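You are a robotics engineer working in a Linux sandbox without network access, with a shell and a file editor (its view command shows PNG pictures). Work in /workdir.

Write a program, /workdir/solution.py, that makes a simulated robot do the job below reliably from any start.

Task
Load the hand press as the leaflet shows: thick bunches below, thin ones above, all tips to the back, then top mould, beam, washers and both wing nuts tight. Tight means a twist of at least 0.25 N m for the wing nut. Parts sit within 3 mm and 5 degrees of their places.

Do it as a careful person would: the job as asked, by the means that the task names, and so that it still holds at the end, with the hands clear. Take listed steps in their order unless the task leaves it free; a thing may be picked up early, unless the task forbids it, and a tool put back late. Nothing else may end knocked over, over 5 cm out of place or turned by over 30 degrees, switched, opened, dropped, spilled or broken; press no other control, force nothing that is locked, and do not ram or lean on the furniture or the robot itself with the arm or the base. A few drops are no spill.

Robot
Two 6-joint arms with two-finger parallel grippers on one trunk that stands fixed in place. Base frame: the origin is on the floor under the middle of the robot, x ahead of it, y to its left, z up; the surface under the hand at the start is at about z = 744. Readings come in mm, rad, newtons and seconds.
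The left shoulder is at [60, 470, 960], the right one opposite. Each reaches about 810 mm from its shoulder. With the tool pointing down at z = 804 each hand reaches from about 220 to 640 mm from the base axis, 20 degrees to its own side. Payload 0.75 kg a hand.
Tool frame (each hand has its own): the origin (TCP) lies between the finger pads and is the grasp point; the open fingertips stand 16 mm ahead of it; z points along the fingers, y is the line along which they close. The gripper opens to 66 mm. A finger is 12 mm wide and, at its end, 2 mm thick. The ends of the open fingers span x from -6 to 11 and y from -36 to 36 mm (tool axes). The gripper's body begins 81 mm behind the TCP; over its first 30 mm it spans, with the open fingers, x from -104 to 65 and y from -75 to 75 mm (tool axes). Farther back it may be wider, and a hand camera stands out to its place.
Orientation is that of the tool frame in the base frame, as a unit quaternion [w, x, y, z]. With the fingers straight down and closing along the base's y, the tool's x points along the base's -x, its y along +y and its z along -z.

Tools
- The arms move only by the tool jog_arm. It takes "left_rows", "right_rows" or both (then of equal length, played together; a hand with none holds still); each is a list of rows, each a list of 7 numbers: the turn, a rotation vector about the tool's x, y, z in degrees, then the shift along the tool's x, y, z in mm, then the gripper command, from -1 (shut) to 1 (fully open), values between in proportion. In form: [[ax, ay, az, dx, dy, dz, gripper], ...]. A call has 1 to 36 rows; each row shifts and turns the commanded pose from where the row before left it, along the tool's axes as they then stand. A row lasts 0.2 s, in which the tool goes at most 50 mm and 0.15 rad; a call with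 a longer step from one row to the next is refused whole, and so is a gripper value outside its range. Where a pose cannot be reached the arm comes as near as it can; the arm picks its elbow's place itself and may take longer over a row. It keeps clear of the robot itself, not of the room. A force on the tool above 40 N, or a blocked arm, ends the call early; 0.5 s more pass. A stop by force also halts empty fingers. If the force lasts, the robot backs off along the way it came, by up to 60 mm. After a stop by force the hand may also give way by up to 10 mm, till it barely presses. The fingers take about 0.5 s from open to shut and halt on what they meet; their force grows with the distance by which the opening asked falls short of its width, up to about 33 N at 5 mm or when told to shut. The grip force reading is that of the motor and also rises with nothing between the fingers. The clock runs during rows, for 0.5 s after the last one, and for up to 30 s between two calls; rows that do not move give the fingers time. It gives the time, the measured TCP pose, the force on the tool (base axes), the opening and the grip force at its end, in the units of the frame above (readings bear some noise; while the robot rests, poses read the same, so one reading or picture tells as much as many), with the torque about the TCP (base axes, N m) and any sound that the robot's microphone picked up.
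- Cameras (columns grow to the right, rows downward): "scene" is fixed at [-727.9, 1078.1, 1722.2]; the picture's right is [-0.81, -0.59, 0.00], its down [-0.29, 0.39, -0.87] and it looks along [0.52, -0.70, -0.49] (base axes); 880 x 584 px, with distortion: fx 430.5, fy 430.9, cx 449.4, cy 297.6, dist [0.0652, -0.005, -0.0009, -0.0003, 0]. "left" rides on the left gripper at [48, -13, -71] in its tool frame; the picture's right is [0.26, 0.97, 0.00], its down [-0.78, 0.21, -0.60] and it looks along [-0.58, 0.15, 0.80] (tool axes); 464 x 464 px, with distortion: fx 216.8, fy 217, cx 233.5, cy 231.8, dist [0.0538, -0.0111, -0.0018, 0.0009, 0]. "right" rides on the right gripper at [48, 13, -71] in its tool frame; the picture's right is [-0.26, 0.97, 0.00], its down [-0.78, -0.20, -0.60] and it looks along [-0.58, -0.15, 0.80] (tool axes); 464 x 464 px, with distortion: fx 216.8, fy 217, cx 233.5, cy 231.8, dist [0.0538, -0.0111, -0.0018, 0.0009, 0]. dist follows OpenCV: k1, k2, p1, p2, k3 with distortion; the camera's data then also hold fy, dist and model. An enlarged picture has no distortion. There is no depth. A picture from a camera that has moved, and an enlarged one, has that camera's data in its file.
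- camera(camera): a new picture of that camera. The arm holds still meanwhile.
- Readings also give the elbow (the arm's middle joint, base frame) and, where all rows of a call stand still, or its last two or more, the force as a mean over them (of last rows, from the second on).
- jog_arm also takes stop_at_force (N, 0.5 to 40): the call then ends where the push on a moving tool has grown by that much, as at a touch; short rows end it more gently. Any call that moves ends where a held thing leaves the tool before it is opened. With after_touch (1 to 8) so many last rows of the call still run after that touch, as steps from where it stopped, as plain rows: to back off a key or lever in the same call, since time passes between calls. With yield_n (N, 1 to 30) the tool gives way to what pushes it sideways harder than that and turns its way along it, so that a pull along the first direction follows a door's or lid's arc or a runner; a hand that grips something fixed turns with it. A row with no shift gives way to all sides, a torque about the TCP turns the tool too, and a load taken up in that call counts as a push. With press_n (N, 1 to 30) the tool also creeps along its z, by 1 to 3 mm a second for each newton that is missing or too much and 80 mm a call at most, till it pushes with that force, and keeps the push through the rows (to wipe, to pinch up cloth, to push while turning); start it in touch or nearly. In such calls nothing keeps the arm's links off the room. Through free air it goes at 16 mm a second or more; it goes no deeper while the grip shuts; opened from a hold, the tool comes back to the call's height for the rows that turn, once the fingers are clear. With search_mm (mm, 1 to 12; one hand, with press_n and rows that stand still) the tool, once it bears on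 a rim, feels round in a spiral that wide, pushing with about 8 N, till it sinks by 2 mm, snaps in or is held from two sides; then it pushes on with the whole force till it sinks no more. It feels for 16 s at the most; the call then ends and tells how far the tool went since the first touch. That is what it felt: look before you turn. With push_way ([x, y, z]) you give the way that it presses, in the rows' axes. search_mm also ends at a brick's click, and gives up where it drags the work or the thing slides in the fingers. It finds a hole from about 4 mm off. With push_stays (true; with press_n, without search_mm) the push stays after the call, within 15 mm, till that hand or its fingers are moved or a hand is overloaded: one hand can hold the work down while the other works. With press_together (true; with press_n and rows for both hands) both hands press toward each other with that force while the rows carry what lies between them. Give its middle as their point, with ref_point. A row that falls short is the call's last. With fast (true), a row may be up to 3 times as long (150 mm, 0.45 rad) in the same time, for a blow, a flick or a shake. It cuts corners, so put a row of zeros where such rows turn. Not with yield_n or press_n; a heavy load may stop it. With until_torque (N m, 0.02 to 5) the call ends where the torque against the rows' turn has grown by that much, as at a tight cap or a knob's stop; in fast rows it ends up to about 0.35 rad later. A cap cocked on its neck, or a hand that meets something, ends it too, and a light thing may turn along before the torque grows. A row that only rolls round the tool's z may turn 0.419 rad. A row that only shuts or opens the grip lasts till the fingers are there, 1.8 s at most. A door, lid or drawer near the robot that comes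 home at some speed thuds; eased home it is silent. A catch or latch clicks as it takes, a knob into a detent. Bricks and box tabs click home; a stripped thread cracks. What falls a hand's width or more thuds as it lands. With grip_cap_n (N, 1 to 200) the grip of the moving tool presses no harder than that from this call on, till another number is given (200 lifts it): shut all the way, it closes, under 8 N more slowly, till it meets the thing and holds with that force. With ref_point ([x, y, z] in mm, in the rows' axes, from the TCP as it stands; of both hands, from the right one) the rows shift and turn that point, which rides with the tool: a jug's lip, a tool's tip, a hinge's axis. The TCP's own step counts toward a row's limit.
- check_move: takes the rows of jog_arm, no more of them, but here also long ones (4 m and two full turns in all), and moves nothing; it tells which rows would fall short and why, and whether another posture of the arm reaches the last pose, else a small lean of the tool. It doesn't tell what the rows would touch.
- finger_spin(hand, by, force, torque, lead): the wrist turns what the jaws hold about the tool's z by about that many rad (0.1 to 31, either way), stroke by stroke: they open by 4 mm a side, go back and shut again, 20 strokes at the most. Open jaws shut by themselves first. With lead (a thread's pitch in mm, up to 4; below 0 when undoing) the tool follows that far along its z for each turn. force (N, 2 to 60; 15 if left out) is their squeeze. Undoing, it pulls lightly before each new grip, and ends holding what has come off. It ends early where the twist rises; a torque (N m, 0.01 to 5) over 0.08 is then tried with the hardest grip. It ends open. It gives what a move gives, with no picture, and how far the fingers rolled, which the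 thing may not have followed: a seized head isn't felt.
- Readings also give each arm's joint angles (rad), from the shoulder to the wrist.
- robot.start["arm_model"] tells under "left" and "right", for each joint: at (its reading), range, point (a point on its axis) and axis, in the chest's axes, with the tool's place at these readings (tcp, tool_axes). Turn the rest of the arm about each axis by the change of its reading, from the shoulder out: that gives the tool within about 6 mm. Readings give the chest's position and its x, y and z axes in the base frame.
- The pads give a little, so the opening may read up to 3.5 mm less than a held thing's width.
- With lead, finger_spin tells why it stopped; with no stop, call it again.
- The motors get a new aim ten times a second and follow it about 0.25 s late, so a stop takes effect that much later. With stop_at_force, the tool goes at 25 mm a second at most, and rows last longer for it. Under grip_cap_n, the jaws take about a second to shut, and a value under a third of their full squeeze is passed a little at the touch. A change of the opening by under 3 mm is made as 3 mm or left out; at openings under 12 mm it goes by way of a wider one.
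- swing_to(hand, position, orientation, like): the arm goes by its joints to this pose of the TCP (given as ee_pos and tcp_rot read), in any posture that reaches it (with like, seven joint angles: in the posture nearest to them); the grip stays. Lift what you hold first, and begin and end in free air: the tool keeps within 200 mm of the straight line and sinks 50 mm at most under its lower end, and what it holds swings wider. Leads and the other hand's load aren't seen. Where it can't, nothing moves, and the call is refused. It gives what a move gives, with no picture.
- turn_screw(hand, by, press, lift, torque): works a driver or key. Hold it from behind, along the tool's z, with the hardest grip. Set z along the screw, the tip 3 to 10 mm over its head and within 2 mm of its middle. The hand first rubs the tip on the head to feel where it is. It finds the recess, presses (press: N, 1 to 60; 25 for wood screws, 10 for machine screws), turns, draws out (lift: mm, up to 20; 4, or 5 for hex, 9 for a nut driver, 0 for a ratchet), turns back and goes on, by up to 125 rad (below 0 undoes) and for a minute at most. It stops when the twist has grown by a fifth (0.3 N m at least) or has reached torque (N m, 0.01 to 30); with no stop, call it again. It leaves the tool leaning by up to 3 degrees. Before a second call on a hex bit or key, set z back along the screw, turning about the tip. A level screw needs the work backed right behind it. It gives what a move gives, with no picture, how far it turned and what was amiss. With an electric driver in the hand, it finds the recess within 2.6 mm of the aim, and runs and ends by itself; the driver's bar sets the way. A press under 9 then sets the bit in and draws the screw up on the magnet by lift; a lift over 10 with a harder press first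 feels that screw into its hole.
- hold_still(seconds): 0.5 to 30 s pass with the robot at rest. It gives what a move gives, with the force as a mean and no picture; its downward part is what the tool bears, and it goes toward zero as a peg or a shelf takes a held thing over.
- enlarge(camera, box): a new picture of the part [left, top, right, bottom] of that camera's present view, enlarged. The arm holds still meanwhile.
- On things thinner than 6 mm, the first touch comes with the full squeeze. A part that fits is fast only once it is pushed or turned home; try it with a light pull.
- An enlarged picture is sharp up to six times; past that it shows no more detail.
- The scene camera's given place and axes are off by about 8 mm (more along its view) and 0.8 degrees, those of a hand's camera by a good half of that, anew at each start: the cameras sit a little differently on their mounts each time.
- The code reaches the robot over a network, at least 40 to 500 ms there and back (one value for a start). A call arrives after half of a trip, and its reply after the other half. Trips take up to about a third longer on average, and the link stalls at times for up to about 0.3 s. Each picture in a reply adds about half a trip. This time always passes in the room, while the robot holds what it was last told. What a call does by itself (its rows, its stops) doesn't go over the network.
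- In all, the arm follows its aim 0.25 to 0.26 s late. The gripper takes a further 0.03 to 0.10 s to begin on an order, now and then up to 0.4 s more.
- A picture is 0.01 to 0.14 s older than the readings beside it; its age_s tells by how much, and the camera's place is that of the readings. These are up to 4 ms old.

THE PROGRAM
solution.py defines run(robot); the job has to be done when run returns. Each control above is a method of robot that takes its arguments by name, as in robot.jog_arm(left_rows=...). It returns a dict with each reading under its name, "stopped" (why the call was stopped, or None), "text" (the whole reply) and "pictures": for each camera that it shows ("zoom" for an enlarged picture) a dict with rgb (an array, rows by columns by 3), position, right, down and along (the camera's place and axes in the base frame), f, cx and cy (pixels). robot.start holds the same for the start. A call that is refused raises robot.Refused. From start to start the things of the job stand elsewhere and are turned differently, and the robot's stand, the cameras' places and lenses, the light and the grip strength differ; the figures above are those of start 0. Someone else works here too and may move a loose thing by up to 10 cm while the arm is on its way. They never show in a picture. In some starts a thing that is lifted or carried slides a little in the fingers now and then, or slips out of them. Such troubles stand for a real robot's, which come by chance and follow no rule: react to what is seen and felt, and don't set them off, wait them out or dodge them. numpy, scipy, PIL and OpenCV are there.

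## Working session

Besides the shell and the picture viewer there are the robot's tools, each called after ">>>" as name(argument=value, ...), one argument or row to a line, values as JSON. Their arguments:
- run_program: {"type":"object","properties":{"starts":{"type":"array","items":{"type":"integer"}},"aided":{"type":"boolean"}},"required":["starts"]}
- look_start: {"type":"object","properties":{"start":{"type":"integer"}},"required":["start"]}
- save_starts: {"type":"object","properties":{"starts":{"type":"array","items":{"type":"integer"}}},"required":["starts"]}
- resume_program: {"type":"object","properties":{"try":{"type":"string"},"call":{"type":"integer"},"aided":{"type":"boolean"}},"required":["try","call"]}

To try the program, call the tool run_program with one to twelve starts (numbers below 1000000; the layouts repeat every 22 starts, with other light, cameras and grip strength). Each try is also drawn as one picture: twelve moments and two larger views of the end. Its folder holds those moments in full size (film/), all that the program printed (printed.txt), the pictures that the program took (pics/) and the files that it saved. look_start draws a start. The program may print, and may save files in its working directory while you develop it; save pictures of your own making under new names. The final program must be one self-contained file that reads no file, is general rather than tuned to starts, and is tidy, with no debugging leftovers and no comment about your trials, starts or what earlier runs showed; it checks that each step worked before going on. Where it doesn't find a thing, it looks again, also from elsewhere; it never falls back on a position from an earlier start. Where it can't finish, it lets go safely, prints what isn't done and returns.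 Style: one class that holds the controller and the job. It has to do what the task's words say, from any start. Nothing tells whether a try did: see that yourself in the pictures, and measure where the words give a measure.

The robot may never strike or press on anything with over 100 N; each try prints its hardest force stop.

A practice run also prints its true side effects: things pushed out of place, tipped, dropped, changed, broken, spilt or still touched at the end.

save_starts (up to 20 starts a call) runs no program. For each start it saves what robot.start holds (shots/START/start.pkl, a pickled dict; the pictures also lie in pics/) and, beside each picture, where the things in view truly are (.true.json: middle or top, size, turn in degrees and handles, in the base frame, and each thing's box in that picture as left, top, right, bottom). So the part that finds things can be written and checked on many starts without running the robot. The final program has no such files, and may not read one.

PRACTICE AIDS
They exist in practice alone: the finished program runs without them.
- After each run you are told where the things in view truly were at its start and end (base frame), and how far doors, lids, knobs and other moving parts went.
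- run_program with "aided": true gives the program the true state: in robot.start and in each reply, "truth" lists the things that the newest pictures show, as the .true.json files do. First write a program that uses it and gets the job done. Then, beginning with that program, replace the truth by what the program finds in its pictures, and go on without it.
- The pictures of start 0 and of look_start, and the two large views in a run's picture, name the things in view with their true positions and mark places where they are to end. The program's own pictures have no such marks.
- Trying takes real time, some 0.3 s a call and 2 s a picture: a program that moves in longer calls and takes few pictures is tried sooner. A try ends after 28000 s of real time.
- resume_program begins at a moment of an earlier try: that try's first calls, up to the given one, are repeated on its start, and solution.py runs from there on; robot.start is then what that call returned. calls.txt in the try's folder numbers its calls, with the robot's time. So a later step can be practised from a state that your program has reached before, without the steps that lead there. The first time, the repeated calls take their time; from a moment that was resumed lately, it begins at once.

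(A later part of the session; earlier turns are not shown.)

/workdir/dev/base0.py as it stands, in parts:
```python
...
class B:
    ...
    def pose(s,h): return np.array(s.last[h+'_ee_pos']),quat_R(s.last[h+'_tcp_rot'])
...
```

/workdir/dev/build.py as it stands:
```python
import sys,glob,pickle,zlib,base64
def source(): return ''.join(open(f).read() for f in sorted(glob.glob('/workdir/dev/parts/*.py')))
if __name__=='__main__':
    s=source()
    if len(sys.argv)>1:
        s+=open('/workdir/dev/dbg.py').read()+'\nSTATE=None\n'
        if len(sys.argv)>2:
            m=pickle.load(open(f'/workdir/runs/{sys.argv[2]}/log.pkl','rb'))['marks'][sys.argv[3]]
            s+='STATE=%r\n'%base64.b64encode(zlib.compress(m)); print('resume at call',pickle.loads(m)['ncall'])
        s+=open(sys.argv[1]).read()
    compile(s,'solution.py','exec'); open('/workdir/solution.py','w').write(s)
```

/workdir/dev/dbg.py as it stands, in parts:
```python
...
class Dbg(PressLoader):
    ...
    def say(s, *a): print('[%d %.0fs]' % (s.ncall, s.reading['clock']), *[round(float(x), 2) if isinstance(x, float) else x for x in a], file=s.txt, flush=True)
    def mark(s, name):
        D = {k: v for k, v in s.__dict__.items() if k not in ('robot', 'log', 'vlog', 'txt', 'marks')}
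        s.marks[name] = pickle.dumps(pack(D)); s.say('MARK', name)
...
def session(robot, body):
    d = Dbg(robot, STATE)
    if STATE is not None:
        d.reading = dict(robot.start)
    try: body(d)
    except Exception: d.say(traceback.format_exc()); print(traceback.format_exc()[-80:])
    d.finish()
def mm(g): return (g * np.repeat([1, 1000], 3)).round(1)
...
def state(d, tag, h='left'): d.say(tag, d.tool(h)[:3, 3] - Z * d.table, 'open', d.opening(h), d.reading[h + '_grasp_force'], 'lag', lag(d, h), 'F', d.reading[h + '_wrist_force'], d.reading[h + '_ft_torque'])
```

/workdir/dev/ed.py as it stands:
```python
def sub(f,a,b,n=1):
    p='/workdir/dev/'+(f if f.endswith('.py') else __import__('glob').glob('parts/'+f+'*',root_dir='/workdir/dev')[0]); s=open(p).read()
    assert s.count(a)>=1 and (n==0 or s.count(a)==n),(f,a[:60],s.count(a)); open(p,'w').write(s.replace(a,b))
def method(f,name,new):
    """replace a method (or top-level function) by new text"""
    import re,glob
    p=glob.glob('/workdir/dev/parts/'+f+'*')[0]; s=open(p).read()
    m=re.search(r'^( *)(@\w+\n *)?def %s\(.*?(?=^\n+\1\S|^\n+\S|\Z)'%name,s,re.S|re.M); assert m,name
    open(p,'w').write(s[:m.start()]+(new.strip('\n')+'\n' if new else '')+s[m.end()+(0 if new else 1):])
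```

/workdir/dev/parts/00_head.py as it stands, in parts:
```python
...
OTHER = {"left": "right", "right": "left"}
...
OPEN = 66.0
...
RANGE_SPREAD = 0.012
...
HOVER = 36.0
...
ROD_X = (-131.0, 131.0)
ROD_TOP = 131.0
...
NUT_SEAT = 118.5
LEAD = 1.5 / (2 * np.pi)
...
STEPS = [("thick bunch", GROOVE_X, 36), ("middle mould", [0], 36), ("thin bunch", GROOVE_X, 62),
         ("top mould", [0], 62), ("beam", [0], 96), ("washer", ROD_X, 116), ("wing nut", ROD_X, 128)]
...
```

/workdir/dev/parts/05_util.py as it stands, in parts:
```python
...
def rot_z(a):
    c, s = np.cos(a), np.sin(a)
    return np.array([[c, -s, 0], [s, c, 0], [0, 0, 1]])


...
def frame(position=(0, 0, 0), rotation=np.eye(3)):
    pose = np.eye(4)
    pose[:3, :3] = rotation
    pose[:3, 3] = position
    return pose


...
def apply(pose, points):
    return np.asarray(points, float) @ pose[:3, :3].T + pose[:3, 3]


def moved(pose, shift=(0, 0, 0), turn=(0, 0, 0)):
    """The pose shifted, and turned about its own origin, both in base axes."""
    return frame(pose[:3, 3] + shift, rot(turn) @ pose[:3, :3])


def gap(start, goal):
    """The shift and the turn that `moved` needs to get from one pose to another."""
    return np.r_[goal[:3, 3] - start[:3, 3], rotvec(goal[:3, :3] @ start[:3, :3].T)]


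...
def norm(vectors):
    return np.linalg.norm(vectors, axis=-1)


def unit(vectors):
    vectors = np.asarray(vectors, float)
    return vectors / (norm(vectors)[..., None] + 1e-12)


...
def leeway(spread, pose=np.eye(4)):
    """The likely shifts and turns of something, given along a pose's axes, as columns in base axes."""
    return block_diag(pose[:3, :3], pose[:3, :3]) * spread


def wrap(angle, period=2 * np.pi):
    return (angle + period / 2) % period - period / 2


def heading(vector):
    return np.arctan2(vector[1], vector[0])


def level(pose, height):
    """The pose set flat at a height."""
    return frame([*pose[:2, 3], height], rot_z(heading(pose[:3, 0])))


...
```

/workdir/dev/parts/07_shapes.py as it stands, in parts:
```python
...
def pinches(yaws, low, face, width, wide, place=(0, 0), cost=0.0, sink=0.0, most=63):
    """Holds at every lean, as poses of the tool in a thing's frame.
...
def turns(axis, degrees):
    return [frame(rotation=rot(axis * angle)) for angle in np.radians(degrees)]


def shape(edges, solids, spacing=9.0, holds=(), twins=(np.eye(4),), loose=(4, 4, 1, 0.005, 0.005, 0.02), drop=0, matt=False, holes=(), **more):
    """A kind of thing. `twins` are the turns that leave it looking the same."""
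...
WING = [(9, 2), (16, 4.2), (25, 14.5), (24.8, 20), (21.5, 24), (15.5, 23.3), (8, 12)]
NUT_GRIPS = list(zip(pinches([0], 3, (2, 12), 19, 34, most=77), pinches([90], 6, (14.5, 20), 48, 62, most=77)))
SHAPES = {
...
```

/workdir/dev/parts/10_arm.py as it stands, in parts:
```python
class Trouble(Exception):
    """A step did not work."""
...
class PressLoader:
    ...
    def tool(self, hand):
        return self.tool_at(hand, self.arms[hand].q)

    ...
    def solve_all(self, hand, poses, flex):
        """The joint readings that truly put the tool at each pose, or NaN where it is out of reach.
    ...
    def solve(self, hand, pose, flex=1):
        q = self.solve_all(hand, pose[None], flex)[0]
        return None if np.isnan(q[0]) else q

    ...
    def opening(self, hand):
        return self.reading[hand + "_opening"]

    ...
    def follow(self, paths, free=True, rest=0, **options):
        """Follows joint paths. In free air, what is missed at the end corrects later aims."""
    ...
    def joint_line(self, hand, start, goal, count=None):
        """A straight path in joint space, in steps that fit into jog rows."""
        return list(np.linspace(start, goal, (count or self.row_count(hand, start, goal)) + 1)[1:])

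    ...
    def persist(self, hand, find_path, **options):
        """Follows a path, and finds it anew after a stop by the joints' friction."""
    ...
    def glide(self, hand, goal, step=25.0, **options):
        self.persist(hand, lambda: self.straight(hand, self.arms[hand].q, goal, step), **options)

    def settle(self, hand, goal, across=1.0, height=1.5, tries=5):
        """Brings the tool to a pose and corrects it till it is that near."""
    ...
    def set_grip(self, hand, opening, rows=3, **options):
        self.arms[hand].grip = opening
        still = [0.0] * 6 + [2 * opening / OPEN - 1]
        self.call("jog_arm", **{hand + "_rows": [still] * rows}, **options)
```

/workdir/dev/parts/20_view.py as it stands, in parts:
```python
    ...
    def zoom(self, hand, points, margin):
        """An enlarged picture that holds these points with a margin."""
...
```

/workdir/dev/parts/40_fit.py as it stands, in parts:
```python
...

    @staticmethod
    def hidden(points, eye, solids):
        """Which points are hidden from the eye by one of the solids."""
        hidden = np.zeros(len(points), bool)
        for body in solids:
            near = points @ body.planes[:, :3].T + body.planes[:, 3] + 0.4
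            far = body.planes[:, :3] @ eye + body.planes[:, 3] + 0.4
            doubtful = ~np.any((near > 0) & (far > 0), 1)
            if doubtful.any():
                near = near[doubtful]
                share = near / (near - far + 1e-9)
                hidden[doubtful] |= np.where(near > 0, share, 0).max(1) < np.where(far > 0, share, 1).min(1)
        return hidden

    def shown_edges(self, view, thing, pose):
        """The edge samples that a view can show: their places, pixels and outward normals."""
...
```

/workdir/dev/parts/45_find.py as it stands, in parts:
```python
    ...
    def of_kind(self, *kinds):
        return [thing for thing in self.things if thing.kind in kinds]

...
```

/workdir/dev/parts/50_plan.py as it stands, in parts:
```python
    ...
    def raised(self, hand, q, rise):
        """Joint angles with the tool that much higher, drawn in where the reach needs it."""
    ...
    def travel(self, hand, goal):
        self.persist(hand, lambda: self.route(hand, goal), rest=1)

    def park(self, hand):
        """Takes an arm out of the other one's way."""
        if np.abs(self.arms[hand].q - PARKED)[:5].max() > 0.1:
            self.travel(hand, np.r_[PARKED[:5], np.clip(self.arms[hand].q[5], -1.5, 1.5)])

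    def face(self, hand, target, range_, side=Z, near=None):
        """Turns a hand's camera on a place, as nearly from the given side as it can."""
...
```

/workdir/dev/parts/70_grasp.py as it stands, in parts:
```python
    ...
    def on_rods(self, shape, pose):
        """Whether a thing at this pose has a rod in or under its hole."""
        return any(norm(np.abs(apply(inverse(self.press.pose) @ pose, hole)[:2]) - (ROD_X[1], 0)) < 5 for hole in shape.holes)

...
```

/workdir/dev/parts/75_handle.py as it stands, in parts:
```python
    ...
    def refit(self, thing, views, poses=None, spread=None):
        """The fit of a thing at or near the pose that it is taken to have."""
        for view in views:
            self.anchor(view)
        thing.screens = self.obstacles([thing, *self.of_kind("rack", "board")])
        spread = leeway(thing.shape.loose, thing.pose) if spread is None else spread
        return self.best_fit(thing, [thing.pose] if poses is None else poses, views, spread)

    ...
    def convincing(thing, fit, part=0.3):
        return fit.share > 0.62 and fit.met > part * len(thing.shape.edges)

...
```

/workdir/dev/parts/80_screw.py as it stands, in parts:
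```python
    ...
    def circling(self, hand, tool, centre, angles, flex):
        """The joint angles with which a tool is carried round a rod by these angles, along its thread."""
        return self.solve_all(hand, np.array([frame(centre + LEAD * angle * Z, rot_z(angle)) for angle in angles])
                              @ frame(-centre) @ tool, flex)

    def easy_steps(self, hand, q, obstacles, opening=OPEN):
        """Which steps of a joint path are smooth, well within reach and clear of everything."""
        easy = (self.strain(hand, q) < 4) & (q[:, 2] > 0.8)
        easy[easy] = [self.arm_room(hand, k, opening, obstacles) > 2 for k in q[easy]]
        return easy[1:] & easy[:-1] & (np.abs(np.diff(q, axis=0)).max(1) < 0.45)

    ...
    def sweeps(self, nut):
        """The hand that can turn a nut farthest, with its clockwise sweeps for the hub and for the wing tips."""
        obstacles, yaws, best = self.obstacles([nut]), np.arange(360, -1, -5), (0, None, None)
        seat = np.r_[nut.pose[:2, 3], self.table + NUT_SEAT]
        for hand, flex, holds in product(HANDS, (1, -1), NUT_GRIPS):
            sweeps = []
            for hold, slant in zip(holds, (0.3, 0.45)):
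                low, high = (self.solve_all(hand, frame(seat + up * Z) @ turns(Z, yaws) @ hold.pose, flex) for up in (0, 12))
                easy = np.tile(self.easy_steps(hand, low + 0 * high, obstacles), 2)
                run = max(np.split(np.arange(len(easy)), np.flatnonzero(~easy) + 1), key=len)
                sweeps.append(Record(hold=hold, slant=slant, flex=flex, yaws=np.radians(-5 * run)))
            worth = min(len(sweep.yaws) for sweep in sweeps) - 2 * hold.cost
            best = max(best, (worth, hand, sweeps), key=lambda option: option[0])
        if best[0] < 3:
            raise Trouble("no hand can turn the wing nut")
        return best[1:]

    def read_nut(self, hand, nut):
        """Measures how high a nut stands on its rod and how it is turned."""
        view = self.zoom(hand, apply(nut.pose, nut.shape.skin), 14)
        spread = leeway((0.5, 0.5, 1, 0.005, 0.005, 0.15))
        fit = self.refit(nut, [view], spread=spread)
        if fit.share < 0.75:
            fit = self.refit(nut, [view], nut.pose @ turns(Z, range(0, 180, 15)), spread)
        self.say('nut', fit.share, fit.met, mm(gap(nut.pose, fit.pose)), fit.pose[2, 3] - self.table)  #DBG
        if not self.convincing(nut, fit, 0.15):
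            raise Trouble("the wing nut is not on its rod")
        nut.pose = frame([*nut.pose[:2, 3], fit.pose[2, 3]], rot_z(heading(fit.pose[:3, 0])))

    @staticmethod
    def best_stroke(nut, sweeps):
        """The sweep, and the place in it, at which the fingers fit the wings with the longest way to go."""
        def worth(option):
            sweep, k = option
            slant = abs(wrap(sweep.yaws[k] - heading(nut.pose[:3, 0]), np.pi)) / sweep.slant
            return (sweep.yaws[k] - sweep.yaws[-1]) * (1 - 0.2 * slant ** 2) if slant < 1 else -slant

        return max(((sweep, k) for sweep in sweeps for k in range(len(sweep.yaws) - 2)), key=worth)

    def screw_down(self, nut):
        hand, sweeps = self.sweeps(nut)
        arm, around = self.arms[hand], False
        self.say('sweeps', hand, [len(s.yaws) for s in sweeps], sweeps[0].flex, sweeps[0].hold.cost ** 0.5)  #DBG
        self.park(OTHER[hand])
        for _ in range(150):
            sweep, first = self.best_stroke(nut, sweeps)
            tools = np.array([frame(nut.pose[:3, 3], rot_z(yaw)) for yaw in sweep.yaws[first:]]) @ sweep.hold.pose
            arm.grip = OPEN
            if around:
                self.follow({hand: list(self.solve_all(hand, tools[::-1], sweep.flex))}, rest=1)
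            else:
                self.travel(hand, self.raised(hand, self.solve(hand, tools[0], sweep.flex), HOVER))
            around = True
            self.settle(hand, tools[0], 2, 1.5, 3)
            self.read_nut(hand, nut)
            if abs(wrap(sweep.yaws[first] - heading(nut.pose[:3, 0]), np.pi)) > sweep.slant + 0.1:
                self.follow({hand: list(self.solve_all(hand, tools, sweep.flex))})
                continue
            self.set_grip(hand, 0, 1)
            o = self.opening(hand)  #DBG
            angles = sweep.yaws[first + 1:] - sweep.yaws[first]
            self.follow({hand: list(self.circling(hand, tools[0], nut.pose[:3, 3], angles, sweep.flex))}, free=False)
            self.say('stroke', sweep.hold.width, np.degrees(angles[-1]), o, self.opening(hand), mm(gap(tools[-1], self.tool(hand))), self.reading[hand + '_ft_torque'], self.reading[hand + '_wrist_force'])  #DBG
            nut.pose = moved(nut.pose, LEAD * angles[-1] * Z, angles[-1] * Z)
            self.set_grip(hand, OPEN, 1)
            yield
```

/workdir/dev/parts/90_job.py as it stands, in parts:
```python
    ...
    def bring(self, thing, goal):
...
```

View /tmp/m.png

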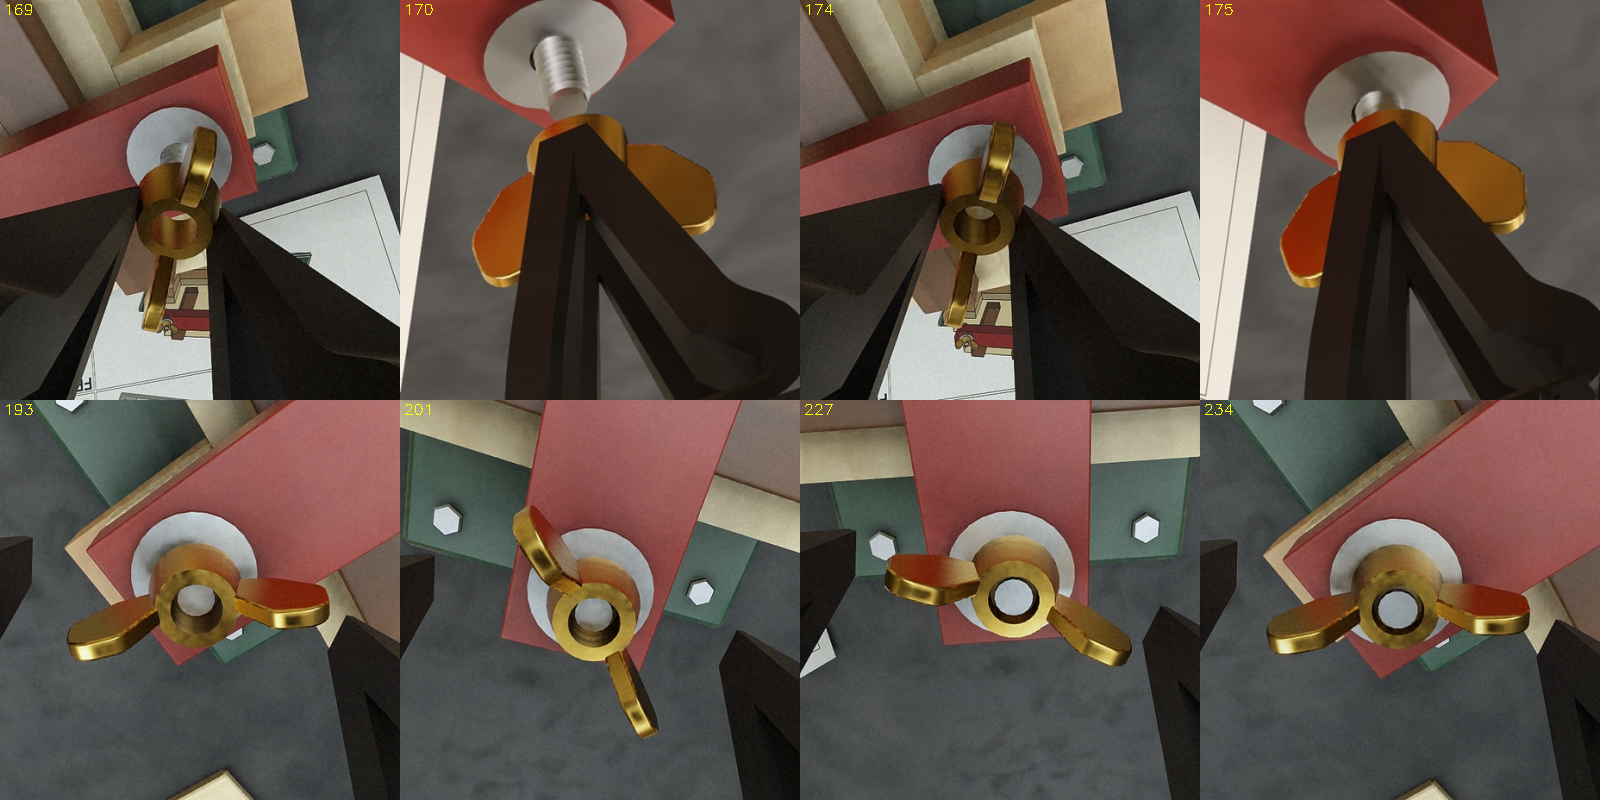

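```bash
cd /workdir/dev && cat > t13.py <<'E'
def body(d):
    n=d.of_kind('wing nut')[0]; h,S=d.sweeps(n); s=S[0]; A=d.arms[h]; first=True
    for k in range(16):
        i=int(np.argmin(np.abs(wrap(s.yaws[:37]-heading(n.pose[:3,0]),np.pi))))
        tools=np.array([frame(n.pose[:3,3],rot_z(y)) for y in s.yaws[i:]])@s.hold.pose; A.grip=OPEN
        d.travel(h,d.raised(h,d.solve(h,tools[0],s.flex),HOVER)); d.settle(h,tools[0],1.5,1,3); d.read_nut(h,n); d.mark('s%d'%k); d.set_grip(h,0,1)
        ang=s.yaws[i+1:]-s.yaws[i]; y0=heading(d.tool(h)[:3,1])
        try: d.follow({h:list(d.circling(h,tools[0],n.pose[:3,3],ang,s.flex))},free=False,until_torque=0.1); stop=False
        except Trouble: stop=True
        state(d,'stroke'); a=-((y0-heading(d.tool(h)[:3,1]))%(2*np.pi)); n.pose=moved(n.pose,LEAD*a*Z,a*Z)
        if stop:
            d.mark('stop'); d.say(d.reading['text'][:300]); T=d.tool(h); d.read_nut(h,n); y0=heading(T[:3,1]); n0=heading(n.pose[:3,0])
            for a in np.arange(0.02,1.3,0.03):
                d.follow({h:list(d.circling(h,T,n.pose[:3,3],[-a],s.flex))},free=False,rest=1); r=d.reading; d.read_nut(h,n)
                d.say('TT',a,wrap(y0-heading(d.tool(h)[:3,1])),wrap(n0-heading(n.pose[:3,0])),r[h+'_ft_torque'],r[h+'_opening'])
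            return
        d.set_grip(h,OPEN,1); d.glide(h,moved(d.tool(h),HOVER*Z))
def run(robot): session(robot,body)
E
python3 build.py t13.py 026_start9 nut-131
```

```text
resume at call 180
```

>>> resume_program(
  try="026_start9",
  call=180,
  aided=true,
)

```text
start 9: the program ran to its end; ended at 805 s after 213 calls; force stops 0; side effects: wm nut0 is still touched; picture: runs/027_start9/film.png
truly, at the start (base frame, mm): middle mould middle [291.0, 47.0, 745.0], turned -86.0 degrees; top mould middle [555.0, 501.0, 749.0], turned -76.0 degrees; press beam middle [350.0, 441.0, 742.0], turned -89.0 degrees; thick bunch middle [693.0, -247.0, 742.0], turned 96.0 degrees; thick bunch middle [472.0, -128.0, 742.0], turned 19.0 degrees; thick bunch middle [558.0, -461.0, 742.0], turned 17.0 degrees; thick bunch middle [492.0, -294.0, 750.0], turned 4.0 degrees; thick bunch middle [495.0, -330.0, 750.0], turned 4.0 degrees; thick bunch middle [497.0, -366.0, 750.0], turned -176.0 degrees; thin bunch middle [337.0, -147.0, 740.0], turned 4.0 degrees; thin bunch middle [329.0, -233.0, 748.0], turned 3.0 degrees; thin bunch middle [331.0, -269.0, 748.0], turned 3.0 degrees; thin bunch middle [333.0, -305.0, 748.0], turned -177.0 degrees; thin bunch middle [335.0, -340.0, 748.0], turned 3.0 degrees; thin bunch middle [313.0, -498.0, 740.0], turned 176.0 degrees; press washer middle [283.0, 336.0, 750.0], turned -84.0 degrees
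truly, at the end (base frame, mm): middle mould middle [479.0, 59.0, 781.0], turned -86.0 degrees; top mould middle [479.0, 59.0, 811.0], turned -86.0 degrees; press beam middle [480.0, 59.0, 848.0], turned 93.0 degrees; thick bunch middle [693.0, -247.0, 742.0], turned 96.0 degrees; thick bunch middle [472.0, -128.0, 742.0], turned 19.0 degrees; thick bunch middle [558.0, -461.0, 742.0], turned 17.0 degrees; thick bunch middle [492.0, -294.0, 750.0], turned 4.0 degrees; thick bunch middle [495.0, -330.0, 750.0], turned 4.0 degrees; thick bunch middle [497.0, -366.0, 750.0], turned -176.0 degrees; thin bunch middle [337.0, -147.0, 740.0], turned 4.0 degrees; thin bunch middle [329.0, -233.0, 748.0], turned 3.0 degrees; thin bunch middle [331.0, -269.0, 748.0], turned 3.0 degrees; thin bunch middle [333.0, -305.0, 748.0], turned -177.0 degrees; thin bunch middle [335.0, -340.0, 748.0], turned 3.0 degrees; thin bunch middle [313.0, -498.0, 740.0], turned 176.0 degrees; press washer middle [487.0, -70.0, 871.0], turned 57.0 degrees
```

```bash
cd /workdir/dev && W=190 ./lg 027_start9 'TT|stroke|STOP|ODD|Err|Trou|stop'; ./lg 027_start9 ' nut ' | head -12
```

```text
[189] stroke [460.46 190.41 148.68] open 16.8 33.2 lag [-7 -28 -3 9 -8 -19] F [5.8, -5.2, 2.0] [0.08, 0.01, 0.01]
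[198] stroke [462.92 189.74 144.02] open 18.3 32.6 lag [-2 -40 6 1 -5 -8] F [13.2, -9.4, -2.5] [0.32, 0.12, -0.02]
[205] stroke [461.44 189.97 144.04] open 17.8 32.9 lag [-4 -35 -1 3 -2 -8] F [10.3, -8.3, -1.2] [0.25, 0.03, -0.05]
[213] stroke [461.22 190.34 144.13] open 17.6 33.3 lag [-1 -32 -7 -4 4 2] F [12.1, -9.3, -1.6] [0.32, 0.17, 0.0]
[220] stroke [461.8 190.22 145.08] open 16.2 33.1 lag [-3 -28 -6 1 3 -9] F [13.5, -9.1, -0.8] [0.31, 0.12, 0.06]
[230] stroke [462.42 189.76 142.23] open 16.8 32.8 lag [-3 -33 -5 2 8 -10] F [14.9, -12.6, -0.2] [0.26, 0.14, 0.03]
[239] stroke [460.81 190.37 142.19] open 16.6 33.2 lag [-2 -30 -3 -3 -5 -2] F [10.2, -8.8, -0.5] [0.28, 0.17, 0.0]
[248] stroke [461.27 190.19 142.31] open 16.4 32.9 lag [-3 -30 -4 0 -1 -5] F [12.2, -9.5, -2.4] [0.3, 0.2, 0.04]
[257] stroke [461.11 190.14 142.43] open 16.0 32.9 lag [-3 -30 -1 0 -7 -6] F [7.0, -6.8, 1.6] [0.34, 0.12, 0.01]
[267] stroke [461.78 190.19 141.04] open 16.4 33.1 lag [-3 -30 -3 2 -1 -11] F [9.1, -7.5, 1.2] [0.34, 0.14, 0.03]
[277] stroke [461.35 190.11 140.54] open 16.2 33.3 lag [-4 -32 1 4 -8 -13] F [8.6, -6.5, -0.6] [0.25, 0.03, 0.04]
[288] stroke [461.85 190.02 137.57] open 17.0 32.8 lag [-3 -37 2 1 -4 -9] F [13.3, -9.9, -4.0] [0.28, 0.11, 0.06]
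[298] stroke [461.17 190.31 139.44] open 16.0 33.0 lag [-3 -33 4 0 -13 -11] F [7.9, -6.0, 1.3] [0.3, 0.05, 0.06]
[306] STOPPED stopped in row 19 (left hand): the torque grew by the amount asked
[306] stroke [466.23 182.51 137.84] open 16.4 33.2 lag [0 -23 -8 -1 0 0] F [-11.0, 7.8, -3.2] [-0.13, -0.25, -0.12]
[306] MARK stop
[309] TT 0.02 0.0 0.01 [-0.05, 0.03, 0.1] 16.4
[311] TT 0.05 0.03 0.04 [-0.09, 0.03, 0.17] 16.4
[313] TT 0.08 0.06 0.06 [-0.27, -0.25, 0.08] 16.4
[315] TT 0.11 0.09 0.09 [-0.21, -0.22, 0.14] 16.4
[317] TT 0.14 0.12 0.12 [0.05, 0.36, 0.17] 16.4
[319] TT 0.17 0.15 0.14 [-0.26, -0.2, 0.16] 16.4
[321] TT 0.2 0.18 0.17 [-0.11, -0.01, 0.12] 16.4
[323] TT 0.23 0.21 0.19 [0.07, 0.33, 0.17] 16.4
[325] TT 0.26 0.24 0.22 [0.05, 0.19, 0.15] 16.4
[327] TT 0.29 0.27 0.25 [0.16, 0.25, 0.15] 16.4
[329] TT 0.32 0.29 0.28 [-0.31, -0.2, 0.13] 16.4
[331] TT 0.35 0.33 0.31 [0.25, 0.3, 0.18] 16.4
[333] TT 0.38 0.36 0.34 [0.18, 0.23, 0.19] 16.4
[335] TT 0.41 0.39 0.37 [-0.25, -0.22, 0.14] 16.4
[337] TT 0.44 0.42 0.4 [-0.08, -0.06, 0.12] 16.4
[339] TT 0.47 0.45 0.43 [0.08, 0.17, 0.18] 16.4
[341] TT 0.5 0.48 0.45 [-0.21, -0.32, 0.07] 16.4
[343] TT 0.53 0.51 0.49 [-0.25, -0.24, 0.12] 16.4
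[345] TT 0.56 0.54 0.52 [0.24, 0.23, 0.19] 16.4
[347] TT 0.59 0.57 0.54 [-0.32, -0.21, 0.11] 16.4
[349] TT 0.62 0.6 0.57 [-0.1, -0.18, 0.05] 16.4
[351] TT 0.65 0.63 0.6 [0.0, 0.15, 0.13] 16.2
[353] TT 0.68 0.66 0.63 [0.03, 0.17, 0.19] 16.2
[355] TT 0.71 0.7 0.66 [-0.07, -0.02, 0.07] 16.2
[357] TT 0.74 0.72 0.68 [0.06, 0.16, 0.17] 16.2
[359] TT 0.77 0.75 0.71 [0.14, 0.18, 0.15] 16.2
[361] TT 0.8 0.78 0.74 [-0.01, -0.08, 0.13] 16.2
[363] TT 0.83 0.8 0.77 [0.05, 0.29, 0.2] 16.2
[365] TT 0.86 0.84 0.8 [0.17, 0.14, 0.16] 16.2
[367] TT 0.89 0.87 0.83 [0.16, 0.13, 0.17] 16.2
[369] TT 0.92 0.9 0.86 [-0.16, -0.19, 0.11] 16.2
[371] TT 0.95 0.93 0.89 [0.17, 0.15, 0.14] 16.2
[373] TT 0.98 0.96 0.92 [-0.17, -0.29, 0.07] 16.2
[375] TT 1.01 0.99 0.95 [0.19, 0.1, 0.12] 16.2
[377] TT 1.04 1.02 0.98 [0.24, 0.16, 0.11] 16.2
[379] TT 1.07 1.05 1.01 [0.13, 0.24, 0.16] 16.2
[381] TT 1.1 1.08 1.04 [0.15, 0.09, 0.11] 16.2
[383] TT 1.13 1.11 1.08 [0.19, 0.21, 0.1] 16.2
[385] TT 1.16 1.14 1.1 [0.07, 0.22, 0.16] 16.2
[387] TT 1.19 1.17 1.14 [0.0, 0.12, 0.13] 16.2
[389] TT 1.22 1.2 1.16 [0.19, 0.15, 0.12] 16.2
[391] TT 1.25 1.23 1.19 [0.26, 0.06, 0.05] 16.2
[393] TT 1.28 1.27 1.23 [0.2, 0.16, 0.08] 16.2
[186] nut 0.96 92 [-0.2 -0.7 -0.4 0.3 -3 19.8] 127.6
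[195] nut 0.94 89 [-0.6 -0.6 0.3 -0.4 3.6 62.4] 126.88
[203] nut 0.95 92 [-0.8 -0.5 0.9 1 -0.8 34.2] 127.01
[210] nut 0.88 84 [-0.5 -0.3 -0.4 3.5 -4.3 48.4] 125.89
[218] nut 0.87 84 [-0.4 -0.3 -0.2 1.8 -0.5 48.3] 124.93
[227] nut 0.96 77 [-0.2 -0.6 -0.9 -1.8 -3.5 298.7] 123.31
[236] nut 0.92 88 [-0.5 -0.7 1.1 7.8 -9.4 103] 123.69
[245] nut 0.96 76 [-0.5 -0.5 0.1 4.2 -3 255.7] 122.95
[254] nut 0.85 82 [-0.4 -0.9 0 4.1 -9.4 159.3] 122.18
[264] nut 0.91 73 [-0.4 -0.7 0.2 -0.5 0 265.9] 121.61
[274] nut 0.85 82 [-0.3 -0.7 -0.3 3.1 -6.3 169.6] 120.53
[285] nut 0.88 70 [-0.5 -0.8 0.5 -4.6 5.9 263.1] 120.26
```

```bash
cd /workdir/dev
cat > /tmp/e.py <<'E'
from ed import *
sub('07','''pinches([0], 3, (2, 12), 19, 34, most=77), pinches([90], 6, (14.5, 20), 48, 62, most=77)''','''pinches([0], 2, (2, 12), 19, 34, most=77), pinches([90], 5, (14.5, 20), 49, 62, most=77)''')
sub('80','zip(holds, (0.3, 0.45))','zip(holds, ((-0.35, 0.9), (-0.3, 0.2)))')
sub('80','(q[:, 2] > 0.8)','(q[:, 2] > 0.75)')
method('80','read_nut','''
    def read_nut(self, hand, nut):
        """Measures how far a nut has turned on its rod. Gives the height at which it is seen."""
        view = self.zoom(hand, apply(nut.pose, nut.shape.skin), 14)
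        spread = leeway((0.4, 0.4, 2, 0.005, 0.005, 0.15))
        fit = self.refit(nut, [view], spread=spread)
        if fit.share < 0.75:
            fit = self.refit(nut, [view], nut.pose @ turns(Z, range(0, 180, 15)), spread)
        self.say('nut', fit.share, fit.met, mm(gap(nut.pose, fit.pose)), fit.pose[2, 3] - self.table)  #DBG
        if not self.convincing(nut, fit, 0.15):
            raise Trouble("the wing nut is not on its rod")
        self.wind(nut, wrap(gap(nut.pose, level(fit.pose, 0))[5], np.pi))
        return fit.pose[2, 3]

    @staticmethod
    def wind(nut, angle):
        nut.pose = moved(nut.pose, LEAD * angle * Z, angle * Z)

    def gauge(self, hand, nut):
        """Measures from the side how far a nut stands above its seat."""
        self.park(OTHER[hand])
        self.face(hand, nut.middle, 150, unit(self.arms[hand].shoulder - nut.middle) + 0.1 * Z)
        nut.pose[2, 3] = self.read_nut(hand, nut)
        return nut.pose[2, 3] - self.table - NUT_SEAT
''')
method('80','best_stroke','''
    @staticmethod
    def misfit(nut, sweep, k):
        """How askew the wings stand to the fingers at a step of a sweep, as a share of what the grip allows."""
        return max(wrap(heading(nut.pose[:3, 0]) - sweep.yaws[k], np.pi) / np.array(sweep.slant))

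    def best_stroke(self, nut, sweeps):
        """The sweep, and the step in it, at which the fingers fit the wings with the longest way to go."""
        def worth(option):
            sweep, k = option
            misfit = self.misfit(nut, sweep, k)
            return (sweep.yaws[k] - sweep.yaws[-1]) * (1 - 0.5 * misfit ** 2) if misfit < 1 else -misfit

        return max(((sweep, k) for sweep in sweeps for k in range(len(sweep.yaws) - 2)), key=worth)
''')
method('80','screw_down','''
    def twist(self, hand, nut, angle):
        """Turns a gripped nut clockwise."""
        tool, angles = self.tool(hand), np.linspace(0, -angle, 2 + int(angle / 0.09))
        q = self.circling(hand, moved(tool, -Z), nut.pose[:3, 3], angles, self.arms[hand].q[4])
        count = np.argmin([*(np.abs(np.diff([self.arms[hand].q, *q], axis=0)).max(1) < 0.7), False])
        try:
            if count:
                self.follow({hand: list(q[:count])}, free=False)
        except Trouble:
            pass
        turned = angles[max(count - 1, 0)]
        self.wind(nut, turned + wrap(heading(self.tool(hand)[:3, 1]) - heading(tool[:3, 1]) - turned))

    def screw(self, hand, sweeps, nut, depth):
        """Runs a nut down its thread by a depth, stroke by stroke."""
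        arm, goal, around = self.arms[hand], nut.pose[2, 3] - depth, False
        self.park(OTHER[hand])
        for _ in range(8 + int(10 * depth)):
            sweep, first = self.best_stroke(nut, sweeps)
            tools = np.array([frame(nut.pose[:3, 3], rot_z(yaw)) for yaw in sweep.yaws]) @ sweep.hold.pose
            arm.grip = OPEN
            if around:
                q = self.solve_all(hand, tools, sweep.flex)
                now = np.nanargmin(norm(q - arm.q))
                self.follow({hand: list(q[np.linspace(now, first, abs(now - first) + 1).astype(int)])}, rest=1)
            else:
                self.travel(hand, self.raised(hand, self.solve(hand, tools[first], sweep.flex), HOVER))
            around = True
            self.settle(hand, tools[first], 2, 1.5, 3)
            self.read_nut(hand, nut)
            left = (nut.pose[2, 3] - goal) / LEAD
            if left < 0.3:
                break
            if self.misfit(nut, sweep, first) < 1.2:
                self.set_grip(hand, 0, 1)
                o = self.opening(hand)  #DBG
                if self.opening(hand) > sweep.hold.width - 6:
                    self.twist(hand, nut, min(left, sweep.yaws[first] - sweep.yaws[-1]))
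                self.say('stroke', sweep.hold.width, self.misfit(nut, sweep, first), np.degrees(sweep.yaws[first] - sweep.yaws[-1]), o, self.opening(hand), self.reading[hand + '_ft_torque'])  #DBG
                self.set_grip(hand, OPEN, 1)
        self.persist(hand, lambda: self.joint_line(hand, arm.q, self.raised(hand, arm.q, HOVER)))
''')
E
PYTHONPATH=. python3 /tmp/e.py
cat > t11.py <<'E'
def body(d):
    for t in d.things:
        if t.done and t is not d.press and t.kind!='wing nut': t.pose=level(t.pose,d.table+[z for k,_,z in STEPS if k==t.kind][0])
    th=d.of_kind('washer')[1]; N=d.of_kind('wing nut')
    if not th.done: d.bring(th,d.press.pose@frame((131,0,116))); th.done=True; d.mark('stack')
    for n,x in zip(N,ROD_X):
        if n.done: continue
        if not d.on_rods(n.shape,n.pose):
            h=d.bring(n,d.press.pose@frame((x,0,127))); d.mark('nut%d'%x)
        h,S=d.sweeps(n); d.say('sweeps',h,[len(s.yaws) for s in S],S[0].flex,S[0].hold.cost**.5)
        for left in (2.5,0.7):
            g=d.gauge(h,n); d.say('GAUGE',g); d.screw(h,S,n,g-left)
        d.say('GAUGE',d.gauge(h,n)); n.done=True
    d.mark('down')
    for depth in (0.5,0.4):
      for n in N: h,S=d.sweeps(n); d.screw(h,S,n,depth); d.say('GAUGE',d.gauge(h,n))
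      d.mark('d%s'%depth)
def run(robot): session(robot,body)
E
python3 build.py t11.py 026_start9 nut-131
```

```text
resume at call 180
```

>>> resume_program(
  try="026_start9",
  call=180,
)

```text
start 9: the program ran to its end; ended at 1153 s after 290 calls; force stops 0; side effects: none; picture: runs/028_start9/film.png
truly, at the start (base frame, mm): middle mould middle [291.0, 47.0, 745.0], turned -86.0 degrees; top mould middle [555.0, 501.0, 749.0], turned -76.0 degrees; press beam middle [350.0, 441.0, 742.0], turned -89.0 degrees; thick bunch middle [693.0, -247.0, 742.0], turned 96.0 degrees; thick bunch middle [472.0, -128.0, 742.0], turned 19.0 degrees; thick bunch middle [558.0, -461.0, 742.0], turned 17.0 degrees; thick bunch middle [492.0, -294.0, 750.0], turned 4.0 degrees; thick bunch middle [495.0, -330.0, 750.0], turned 4.0 degrees; thick bunch middle [497.0, -366.0, 750.0], turned -176.0 degrees; thin bunch middle [337.0, -147.0, 740.0], turned 4.0 degrees; thin bunch middle [329.0, -233.0, 748.0], turned 3.0 degrees; thin bunch middle [331.0, -269.0, 748.0], turned 3.0 degrees; thin bunch middle [333.0, -305.0, 748.0], turned -177.0 degrees; thin bunch middle [335.0, -340.0, 748.0], turned 3.0 degrees; thin bunch middle [313.0, -498.0, 740.0], turned 176.0 degrees; press washer middle [283.0, 336.0, 750.0], turned -84.0 degrees
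truly, at the end (base frame, mm): middle mould middle [479.0, 59.0, 781.0], turned -86.0 degrees; top mould middle [479.0, 59.0, 811.0], turned -86.0 degrees; press beam middle [481.0, 58.0, 838.0], turned 94.0 degrees; thick bunch middle [693.0, -247.0, 742.0], turned 96.0 degrees; thick bunch middle [472.0, -128.0, 742.0], turned 19.0 degrees; thick bunch middle [558.0, -461.0, 742.0], turned 17.0 degrees; thick bunch middle [492.0, -294.0, 750.0], turned 4.0 degrees; thick bunch middle [495.0, -330.0, 750.0], turned 4.0 degrees; thick bunch middle [497.0, -366.0, 750.0], turned -176.0 degrees; thin bunch middle [337.0, -147.0, 740.0], turned 4.0 degrees; thin bunch middle [329.0, -233.0, 748.0], turned 3.0 degrees; thin bunch middle [331.0, -269.0, 748.0], turned 3.0 degrees; thin bunch middle [333.0, -305.0, 748.0], turned -177.0 degrees; thin bunch middle [335.0, -340.0, 748.0], turned 3.0 degrees; thin bunch middle [313.0, -498.0, 740.0], turned 176.0 degrees; press washer middle [489.0, -72.0, 849.0], turned 57.0 degrees
```

```bash
cd /workdir/dev && W=130 ./lg 028_start9
```

```text
[180] sweeps left [69, 69] 1 0.37
[182] nut 0.86 73 [-0.2 -0.1 -0.5 -0.4 -2.1 8.4] 127.54
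[182] GAUGE 9.04
[185] nut 0.95 87 [-0.1 -0.6 0.7 -8.6 -1.6 20.6] 128.23
[188] stroke 49 2.02 335.0 49.1 49.1 [0.11, 0.06, 0.03]
[193] nut 0.91 81 [-0.2 -0.7 0.3 -2.2 -3.1 3.5] 126.48
[196] stroke 19 1.71 270.0 18.3 18.1 [0.3, 0.12, 0.02]
[201] nut 0.89 79 [-0.1 -0.3 1 1.7 3.5 5.2] 126.01
[204] stroke 19 0.75 340.0 17.6 17.2 [0.35, 0.09, -0.01]
[208] nut 0.95 86 [-0.3 -0.7 0.4 4.9 1.5 57.6] 123.97
[211] stroke 49 6.3 290.0 49.1 49.1 [0.25, 0.16, 0.05]
[215] nut 0.93 83 [-0.1 -0.2 -0.2 -2 -5.6 3.3] 122.19
[218] stroke 19 1.6 275.0 18.7 18.5 [0.34, 0.16, 0.01]
[223] nut 0.9 80 [-0.1 -0.3 0.2 -1.1 1.2 0.3] 121.47
[225] stroke 19 2.4 340.0 17.2 16.8 [-0.14, -0.17, 0.23]
[228] nut 0.81 72 [-0.5 -0.7 -1.3 -3.4 -2.1 93.7] 119.66
[231] nut 0.9 77 [-0.2 -0.2 -0.4 -0.6 1.7 -1.7] 120.61
[231] GAUGE 2.11
[235] nut 0.9 81 [-0.1 -0.3 0.3 2.2 -5.4 -5.1] 120.94
[238] stroke 19 1.1 300.0 18.7 18.3 [0.28, 0.13, 0.04]
[243] nut 0.89 81 [-0.1 -0.1 0.2 -2.6 1.5 1.9] 119.52
[245] stroke 19 1.02 340.0 17.8 17.6 [0.09, -0.32, 0.08]
[248] nut 0.82 73 [0 -0.3 1 -5.2 -0.6 53.7] 120.16
[252] nut 0.94 80 [-0.1 -0.1 -0.1 4.5 4.8 6.2] 119.09
[252] GAUGE 0.59
[257] inspect wing nut 0.85 155 [0.11 0.51 0.77]
[257] plan left 16.99 True
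[259] hover 0.85 79 [0.05 -0.33 0.17] [-48.65 0.21]
[261] at grasp [-0.69 0.01 -0.26 0 0 -0]
[262] shut 18.1 32.8
[266] hold 0.92 57 [1.6 0.3 -1.2 -17 61.5 -5] [0.4 1.2 0.5 9.5 8.1 3.5]
[268] swing 0.55 [0.1 -1.3 15.3 -6.1 4.4 0.1] [14.6, -15.2, -7.1] 18.1
[272] hold 0.86 89 [-0.9 0.2 0.9 6.2 -49.5 -2.7] [0.4 0.4 0.3 6.2 8.2 3.6]
[280] over [0.1 0.2 3.5 -2.9 4.3 6.1]
[281] lower 127.0 [0.4 -0.6 127.3 0.5 -1.9 -2.4] [1.1, -3.0, 4.6]
[283] hold 0.85 87 [-0.3 0.5 0.1 2.6 9.7 -3.7] [0.4 0.3 0.3 5.9 8.3 3.5]
[283] tip [1 -0.5 -3.5 6 7.3 -2]
[285] swing 0.0 [1 -0.3 0.8 -0.6 2.2 1.3] [7.5, -5.6, -3.8] 17.8
[285] at put 0 [1 -0.3 0.8 -0.6 2.2 1.3] [-50.2 0.08]
[287] MARK nut131
[287] sweeps right [33, 33] 1 0.49
[291] nut 0.88 76 [0.3 -0.4 0.6 1.6 0 -26.2] 127.57
[291] GAUGE 9.07
[295] nut 0.93 79 [1.1 -0.4 0.6 9.1 13.1 21.9] 128.18
[298] stroke 19 0.39 160.0 18.7 18.5 [0.24, 0.04, 0.17]
[305] nut 0.95 80 [0.5 0 0 -1.6 2.1 -2.3] 126.88
[308] stroke 19 0.79 160.0 15.3 15.1 [0.21, 0.01, 0.17]
[313] nut 0.93 81 [0.5 -0.3 0.2 2.3 -0.1 16.5] 126.41
[315] stroke 49 5.44 115.0 49.1 49.1 [0.04, -0.14, 0.21]
[319] nut 0.94 85 [0 -1 1 3.5 2.5 2.4] 126.79
[321] stroke 19 1.7 90.0 17.6 16.8 [0.16, -0.15, 0.18]
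[325] nut 0.89 70 [0.9 0 0.1 0 10.7 -211.5] 125.47
[328] stroke 19 0.51 160.0 17.4 16.6 [0.29, -0.01, 0.19]
[332] nut 0.93 84 [1.1 -0.5 0.5 -4.7 -3.3 250.4] 125.23
[335] stroke 19 1.18 160.0 17.0 16.8 [0.07, -0.18, 0.2]
[338] nut 0.94 79 [0.7 -0.3 0 4.5 2.1 -227.6] 124.13
[339] stroke 49 0.99 135.0 2.9 2.9 [0.14, 0.14, 0.33]
[344] nut 0.96 81 [0.9 -0.3 -0.1 0.6 -5.4 1934.9] 123.92
[347] nut 0.95 81 [0.8 -0.7 0.8 -0.2 5.7 -1.9] 124.53
[349] stroke 19 0.76 140.0 18.5 18.5 [0.22, 0.04, 0.13]
[353] nut 0.92 76 [0.6 0 -0.1 -0.4 3.4 -6.9] 123.1
[356] stroke 19 0.75 160.0 16.6 16.4 [0.24, -0.1, 0.16]
[360] nut 0.95 86 [1.1 -0.7 0.5 3.4 -0.1 49.9] 123.01
[363] stroke 19 1.2 160.0 16.8 16.6 [0.15, -0.27, 0.19]
[366] nut 0.91 74 [0.5 -0.5 0.4 6.2 -0.2 -304.8] 122.23
[368] nut 0.94 83 [0.4 -0.3 0.2 1.7 -0.9 -1] 121.99
[370] stroke 49 5.65 115.0 49.1 49.1 [0.07, -0.25, 0.21]
[373] nut 0.98 92 [0.2 -1.3 1 2.9 0.5 -1.7] 122.3
[375] stroke 19 3.68 95.0 17.0 16.4 [0.32, -0.03, 0.14]
[378] nut 0.9 76 [0.7 -0.8 0.5 3.7 -0.8 -145] 121.52
[381] nut 0.87 77 [0.5 -0.4 0 -0.1 -3.7 -6.2] 120.94
[381] GAUGE 2.44
[386] nut 0.91 78 [0.5 0 -0.1 -0.3 2.2 3.6] 120.81
[389] stroke 19 1.03 160.0 17.0 16.8 [0.13, -0.05, 0.16]
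[392] nut 0.88 73 [0.6 -0.6 0.5 -0.2 -2.6 -128.4] 120.73
[394] stroke 49 3.99 125.0 48.5 48.1 [0.37, -0.22, 0.17]
[398] nut 0.91 83 [0.4 -0.1 -0.1 0.2 -1.7 -47.2] 119.63
[400] stroke 49 5.67 160.0 48.3 48.3 [0.32, -0.05, 0.09]
[403] nut 0.94 87 [0.5 -0.1 -0.2 2.8 1.6 -1.7] 119.0
[406] nut 0.94 84 [0.1 -0.1 -0.1 2.8 2.6 -10.1] 119.06
[406] GAUGE 0.56
[406] MARK down
[411] nut 0.91 85 [0 -0.1 0.8 -2.2 -2.1 -4] 119.91
[413] stroke 19 1.13 325.0 18.7 18.7 [-0.27, -0.15, 0.14]
[417] nut 0.89 82 [0.1 -0.2 0.3 -3 -0.2 17] 118.86
[421] nut 0.92 80 [0 -0.1 0.1 0 1 -3.3] 118.69
[421] GAUGE 0.19
[425] nut 0.9 77 [0.5 -0.2 -0.1 1.7 2.5 8.4] 118.94
[427] stroke 19 1.16 135.0 18.7 18.5 [0.36, -0.04, 0.12]
[433] nut 0.92 80 [0.2 -0.2 -0.1 -1.3 -0.7 -1.1] 118.47
[437] nut 0.82 73 [0.1 -0.1 0 -0.9 -3.9 -19.2] 118.52
[437] GAUGE 0.02
[437] MARK d0.5
[441] nut 0.89 80 [0.1 -0.1 0.3 -2.3 0.4 3.7] 118.96
[443] STOPPED stopped in row 17 (left hand): the held thing left the tool
[443] stroke 49 4.43 295.0 49.1 29.0 [0.4, 0.47, -0.3]
[447] nut 0.9 64 [0.1 -0.1 0.8 -7.2 -3 615.8] 119.14
[449] stroke 19 0.59 310.0 17.6 25.0 [-0.12, -0.92, 2.28]
[452] nut 0.91 82 [0.3 -0.3 1.7 2.9 -2.7 124.5] 120.02
[456] nut 0.9 72 [-0.1 -0.3 -0.2 -4.3 6.5 11.2] 118.16
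[456] GAUGE -0.34
[462] nut 0.93 81 [0.7 -0.9 0.6 -3.4 5.4 27] 119.17
[464] stroke 19 2.6 160.0 17.4 23.7 [0.24, 0.73, 2.38]
[467] nut 0.89 75 [0.5 -0.9 0.6 -3.9 4.8 100.1] 118.76
[470] nut 0.93 79 [0.1 -0.1 0.2 3.5 0 -5.6] 118.41
[470] GAUGE -0.09
[470] MARK d0.4
```

```bash
cd /workdir/dev && cat > t13.py <<'E'
def body(d):
  for n in d.of_kind('wing nut')[::-1]*2:
        h,S=d.sweeps(n); s=S[0]; A=d.arms[h]; d.park(OTHER[h])
        i=int(np.argmin(np.abs(wrap(s.yaws[:min(37,len(s.yaws)-12)]-heading(n.pose[:3,0]),np.pi))))
        tools=np.array([frame(n.pose[:3,3],rot_z(y)) for y in s.yaws[i:]])@s.hold.pose; A.grip=OPEN
        d.travel(h,d.raised(h,d.solve(h,tools[0],s.flex),HOVER)); d.settle(h,tools[0],1.5,1,3); d.set_grip(h,0,1); T=d.tool(h); d.read_nut(h,n); y0=heading(T[:3,1]); n0=heading(n.pose[:3,0]); d.say('TT',h,len(tools))
        for a in np.arange(0.0,0.087*len(tools),0.08):
            try: d.follow({h:list(d.circling(h,T,n.pose[:3,3],[-a],s.flex))},free=False,rest=1); r=d.reading; d.read_nut(h,n)
            except Trouble: break
            d.say('TT',a,wrap(y0-heading(d.tool(h)[:3,1])),wrap(n0-heading(n.pose[:3,0])),r[h+'_ft_torque'][2],r[h+'_opening'])
            if r[h+'_ft_torque'][2]>(5 if n.done==2 else 1.5): break
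        n.done=2; d.set_grip(h,OPEN,1); d.read_nut(h,n); d.glide(h,moved(d.tool(h),HOVER*Z))
def run(robot): session(robot,body)
E
python3 build.py t13.py 028_start9 d0.5
```

```text
resume at call 437
```

>>> resume_program(
  try="028_start9",
  call=437,
)

```text
start 9: the program ran to its end; ended at 1199 s after 152 calls; force stops 1, the hardest at 40 N; side effects: wm nut1 is still touched; picture: runs/029_start9/film.png
truly, at the start (base frame, mm): middle mould middle [291.0, 47.0, 745.0], turned -86.0 degrees; top mould middle [555.0, 501.0, 749.0], turned -76.0 degrees; press beam middle [350.0, 441.0, 742.0], turned -89.0 degrees; thick bunch middle [693.0, -247.0, 742.0], turned 96.0 degrees; thick bunch middle [472.0, -128.0, 742.0], turned 19.0 degrees; thick bunch middle [558.0, -461.0, 742.0], turned 17.0 degrees; thick bunch middle [492.0, -294.0, 750.0], turned 4.0 degrees; thick bunch middle [495.0, -330.0, 750.0], turned 4.0 degrees; thick bunch middle [497.0, -366.0, 750.0], turned -176.0 degrees; thin bunch middle [337.0, -147.0, 740.0], turned 4.0 degrees; thin bunch middle [329.0, -233.0, 748.0], turned 3.0 degrees; thin bunch middle [331.0, -269.0, 748.0], turned 3.0 degrees; thin bunch middle [333.0, -305.0, 748.0], turned -177.0 degrees; thin bunch middle [335.0, -340.0, 748.0], turned 3.0 degrees; thin bunch middle [313.0, -498.0, 740.0], turned 176.0 degrees; press washer middle [283.0, 336.0, 750.0], turned -84.0 degrees
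truly, at the end (base frame, mm): middle mould middle [479.0, 59.0, 781.0], turned -86.0 degrees; top mould middle [479.0, 59.0, 811.0], turned -86.0 degrees; press beam middle [481.0, 58.0, 838.0], turned 94.0 degrees; thick bunch middle [693.0, -247.0, 742.0], turned 96.0 degrees; thick bunch middle [472.0, -128.0, 742.0], turned 19.0 degrees; thick bunch middle [558.0, -461.0, 742.0], turned 17.0 degrees; thick bunch middle [492.0, -294.0, 750.0], turned 4.0 degrees; thick bunch middle [495.0, -330.0, 750.0], turned 4.0 degrees; thick bunch middle [497.0, -366.0, 750.0], turned -176.0 degrees; thin bunch middle [337.0, -147.0, 740.0], turned 4.0 degrees; thin bunch middle [329.0, -233.0, 748.0], turned 3.0 degrees; thin bunch middle [331.0, -269.0, 748.0], turned 3.0 degrees; thin bunch middle [333.0, -305.0, 748.0], turned -177.0 degrees; thin bunch middle [335.0, -340.0, 748.0], turned 3.0 degrees; thin bunch middle [313.0, -498.0, 740.0], turned 176.0 degrees; press washer middle [489.0, -72.0, 849.0], turned 57.0 degrees
wing nut is not on its rod")
<run_path>.Trouble: the wing nut is not on its rod
```

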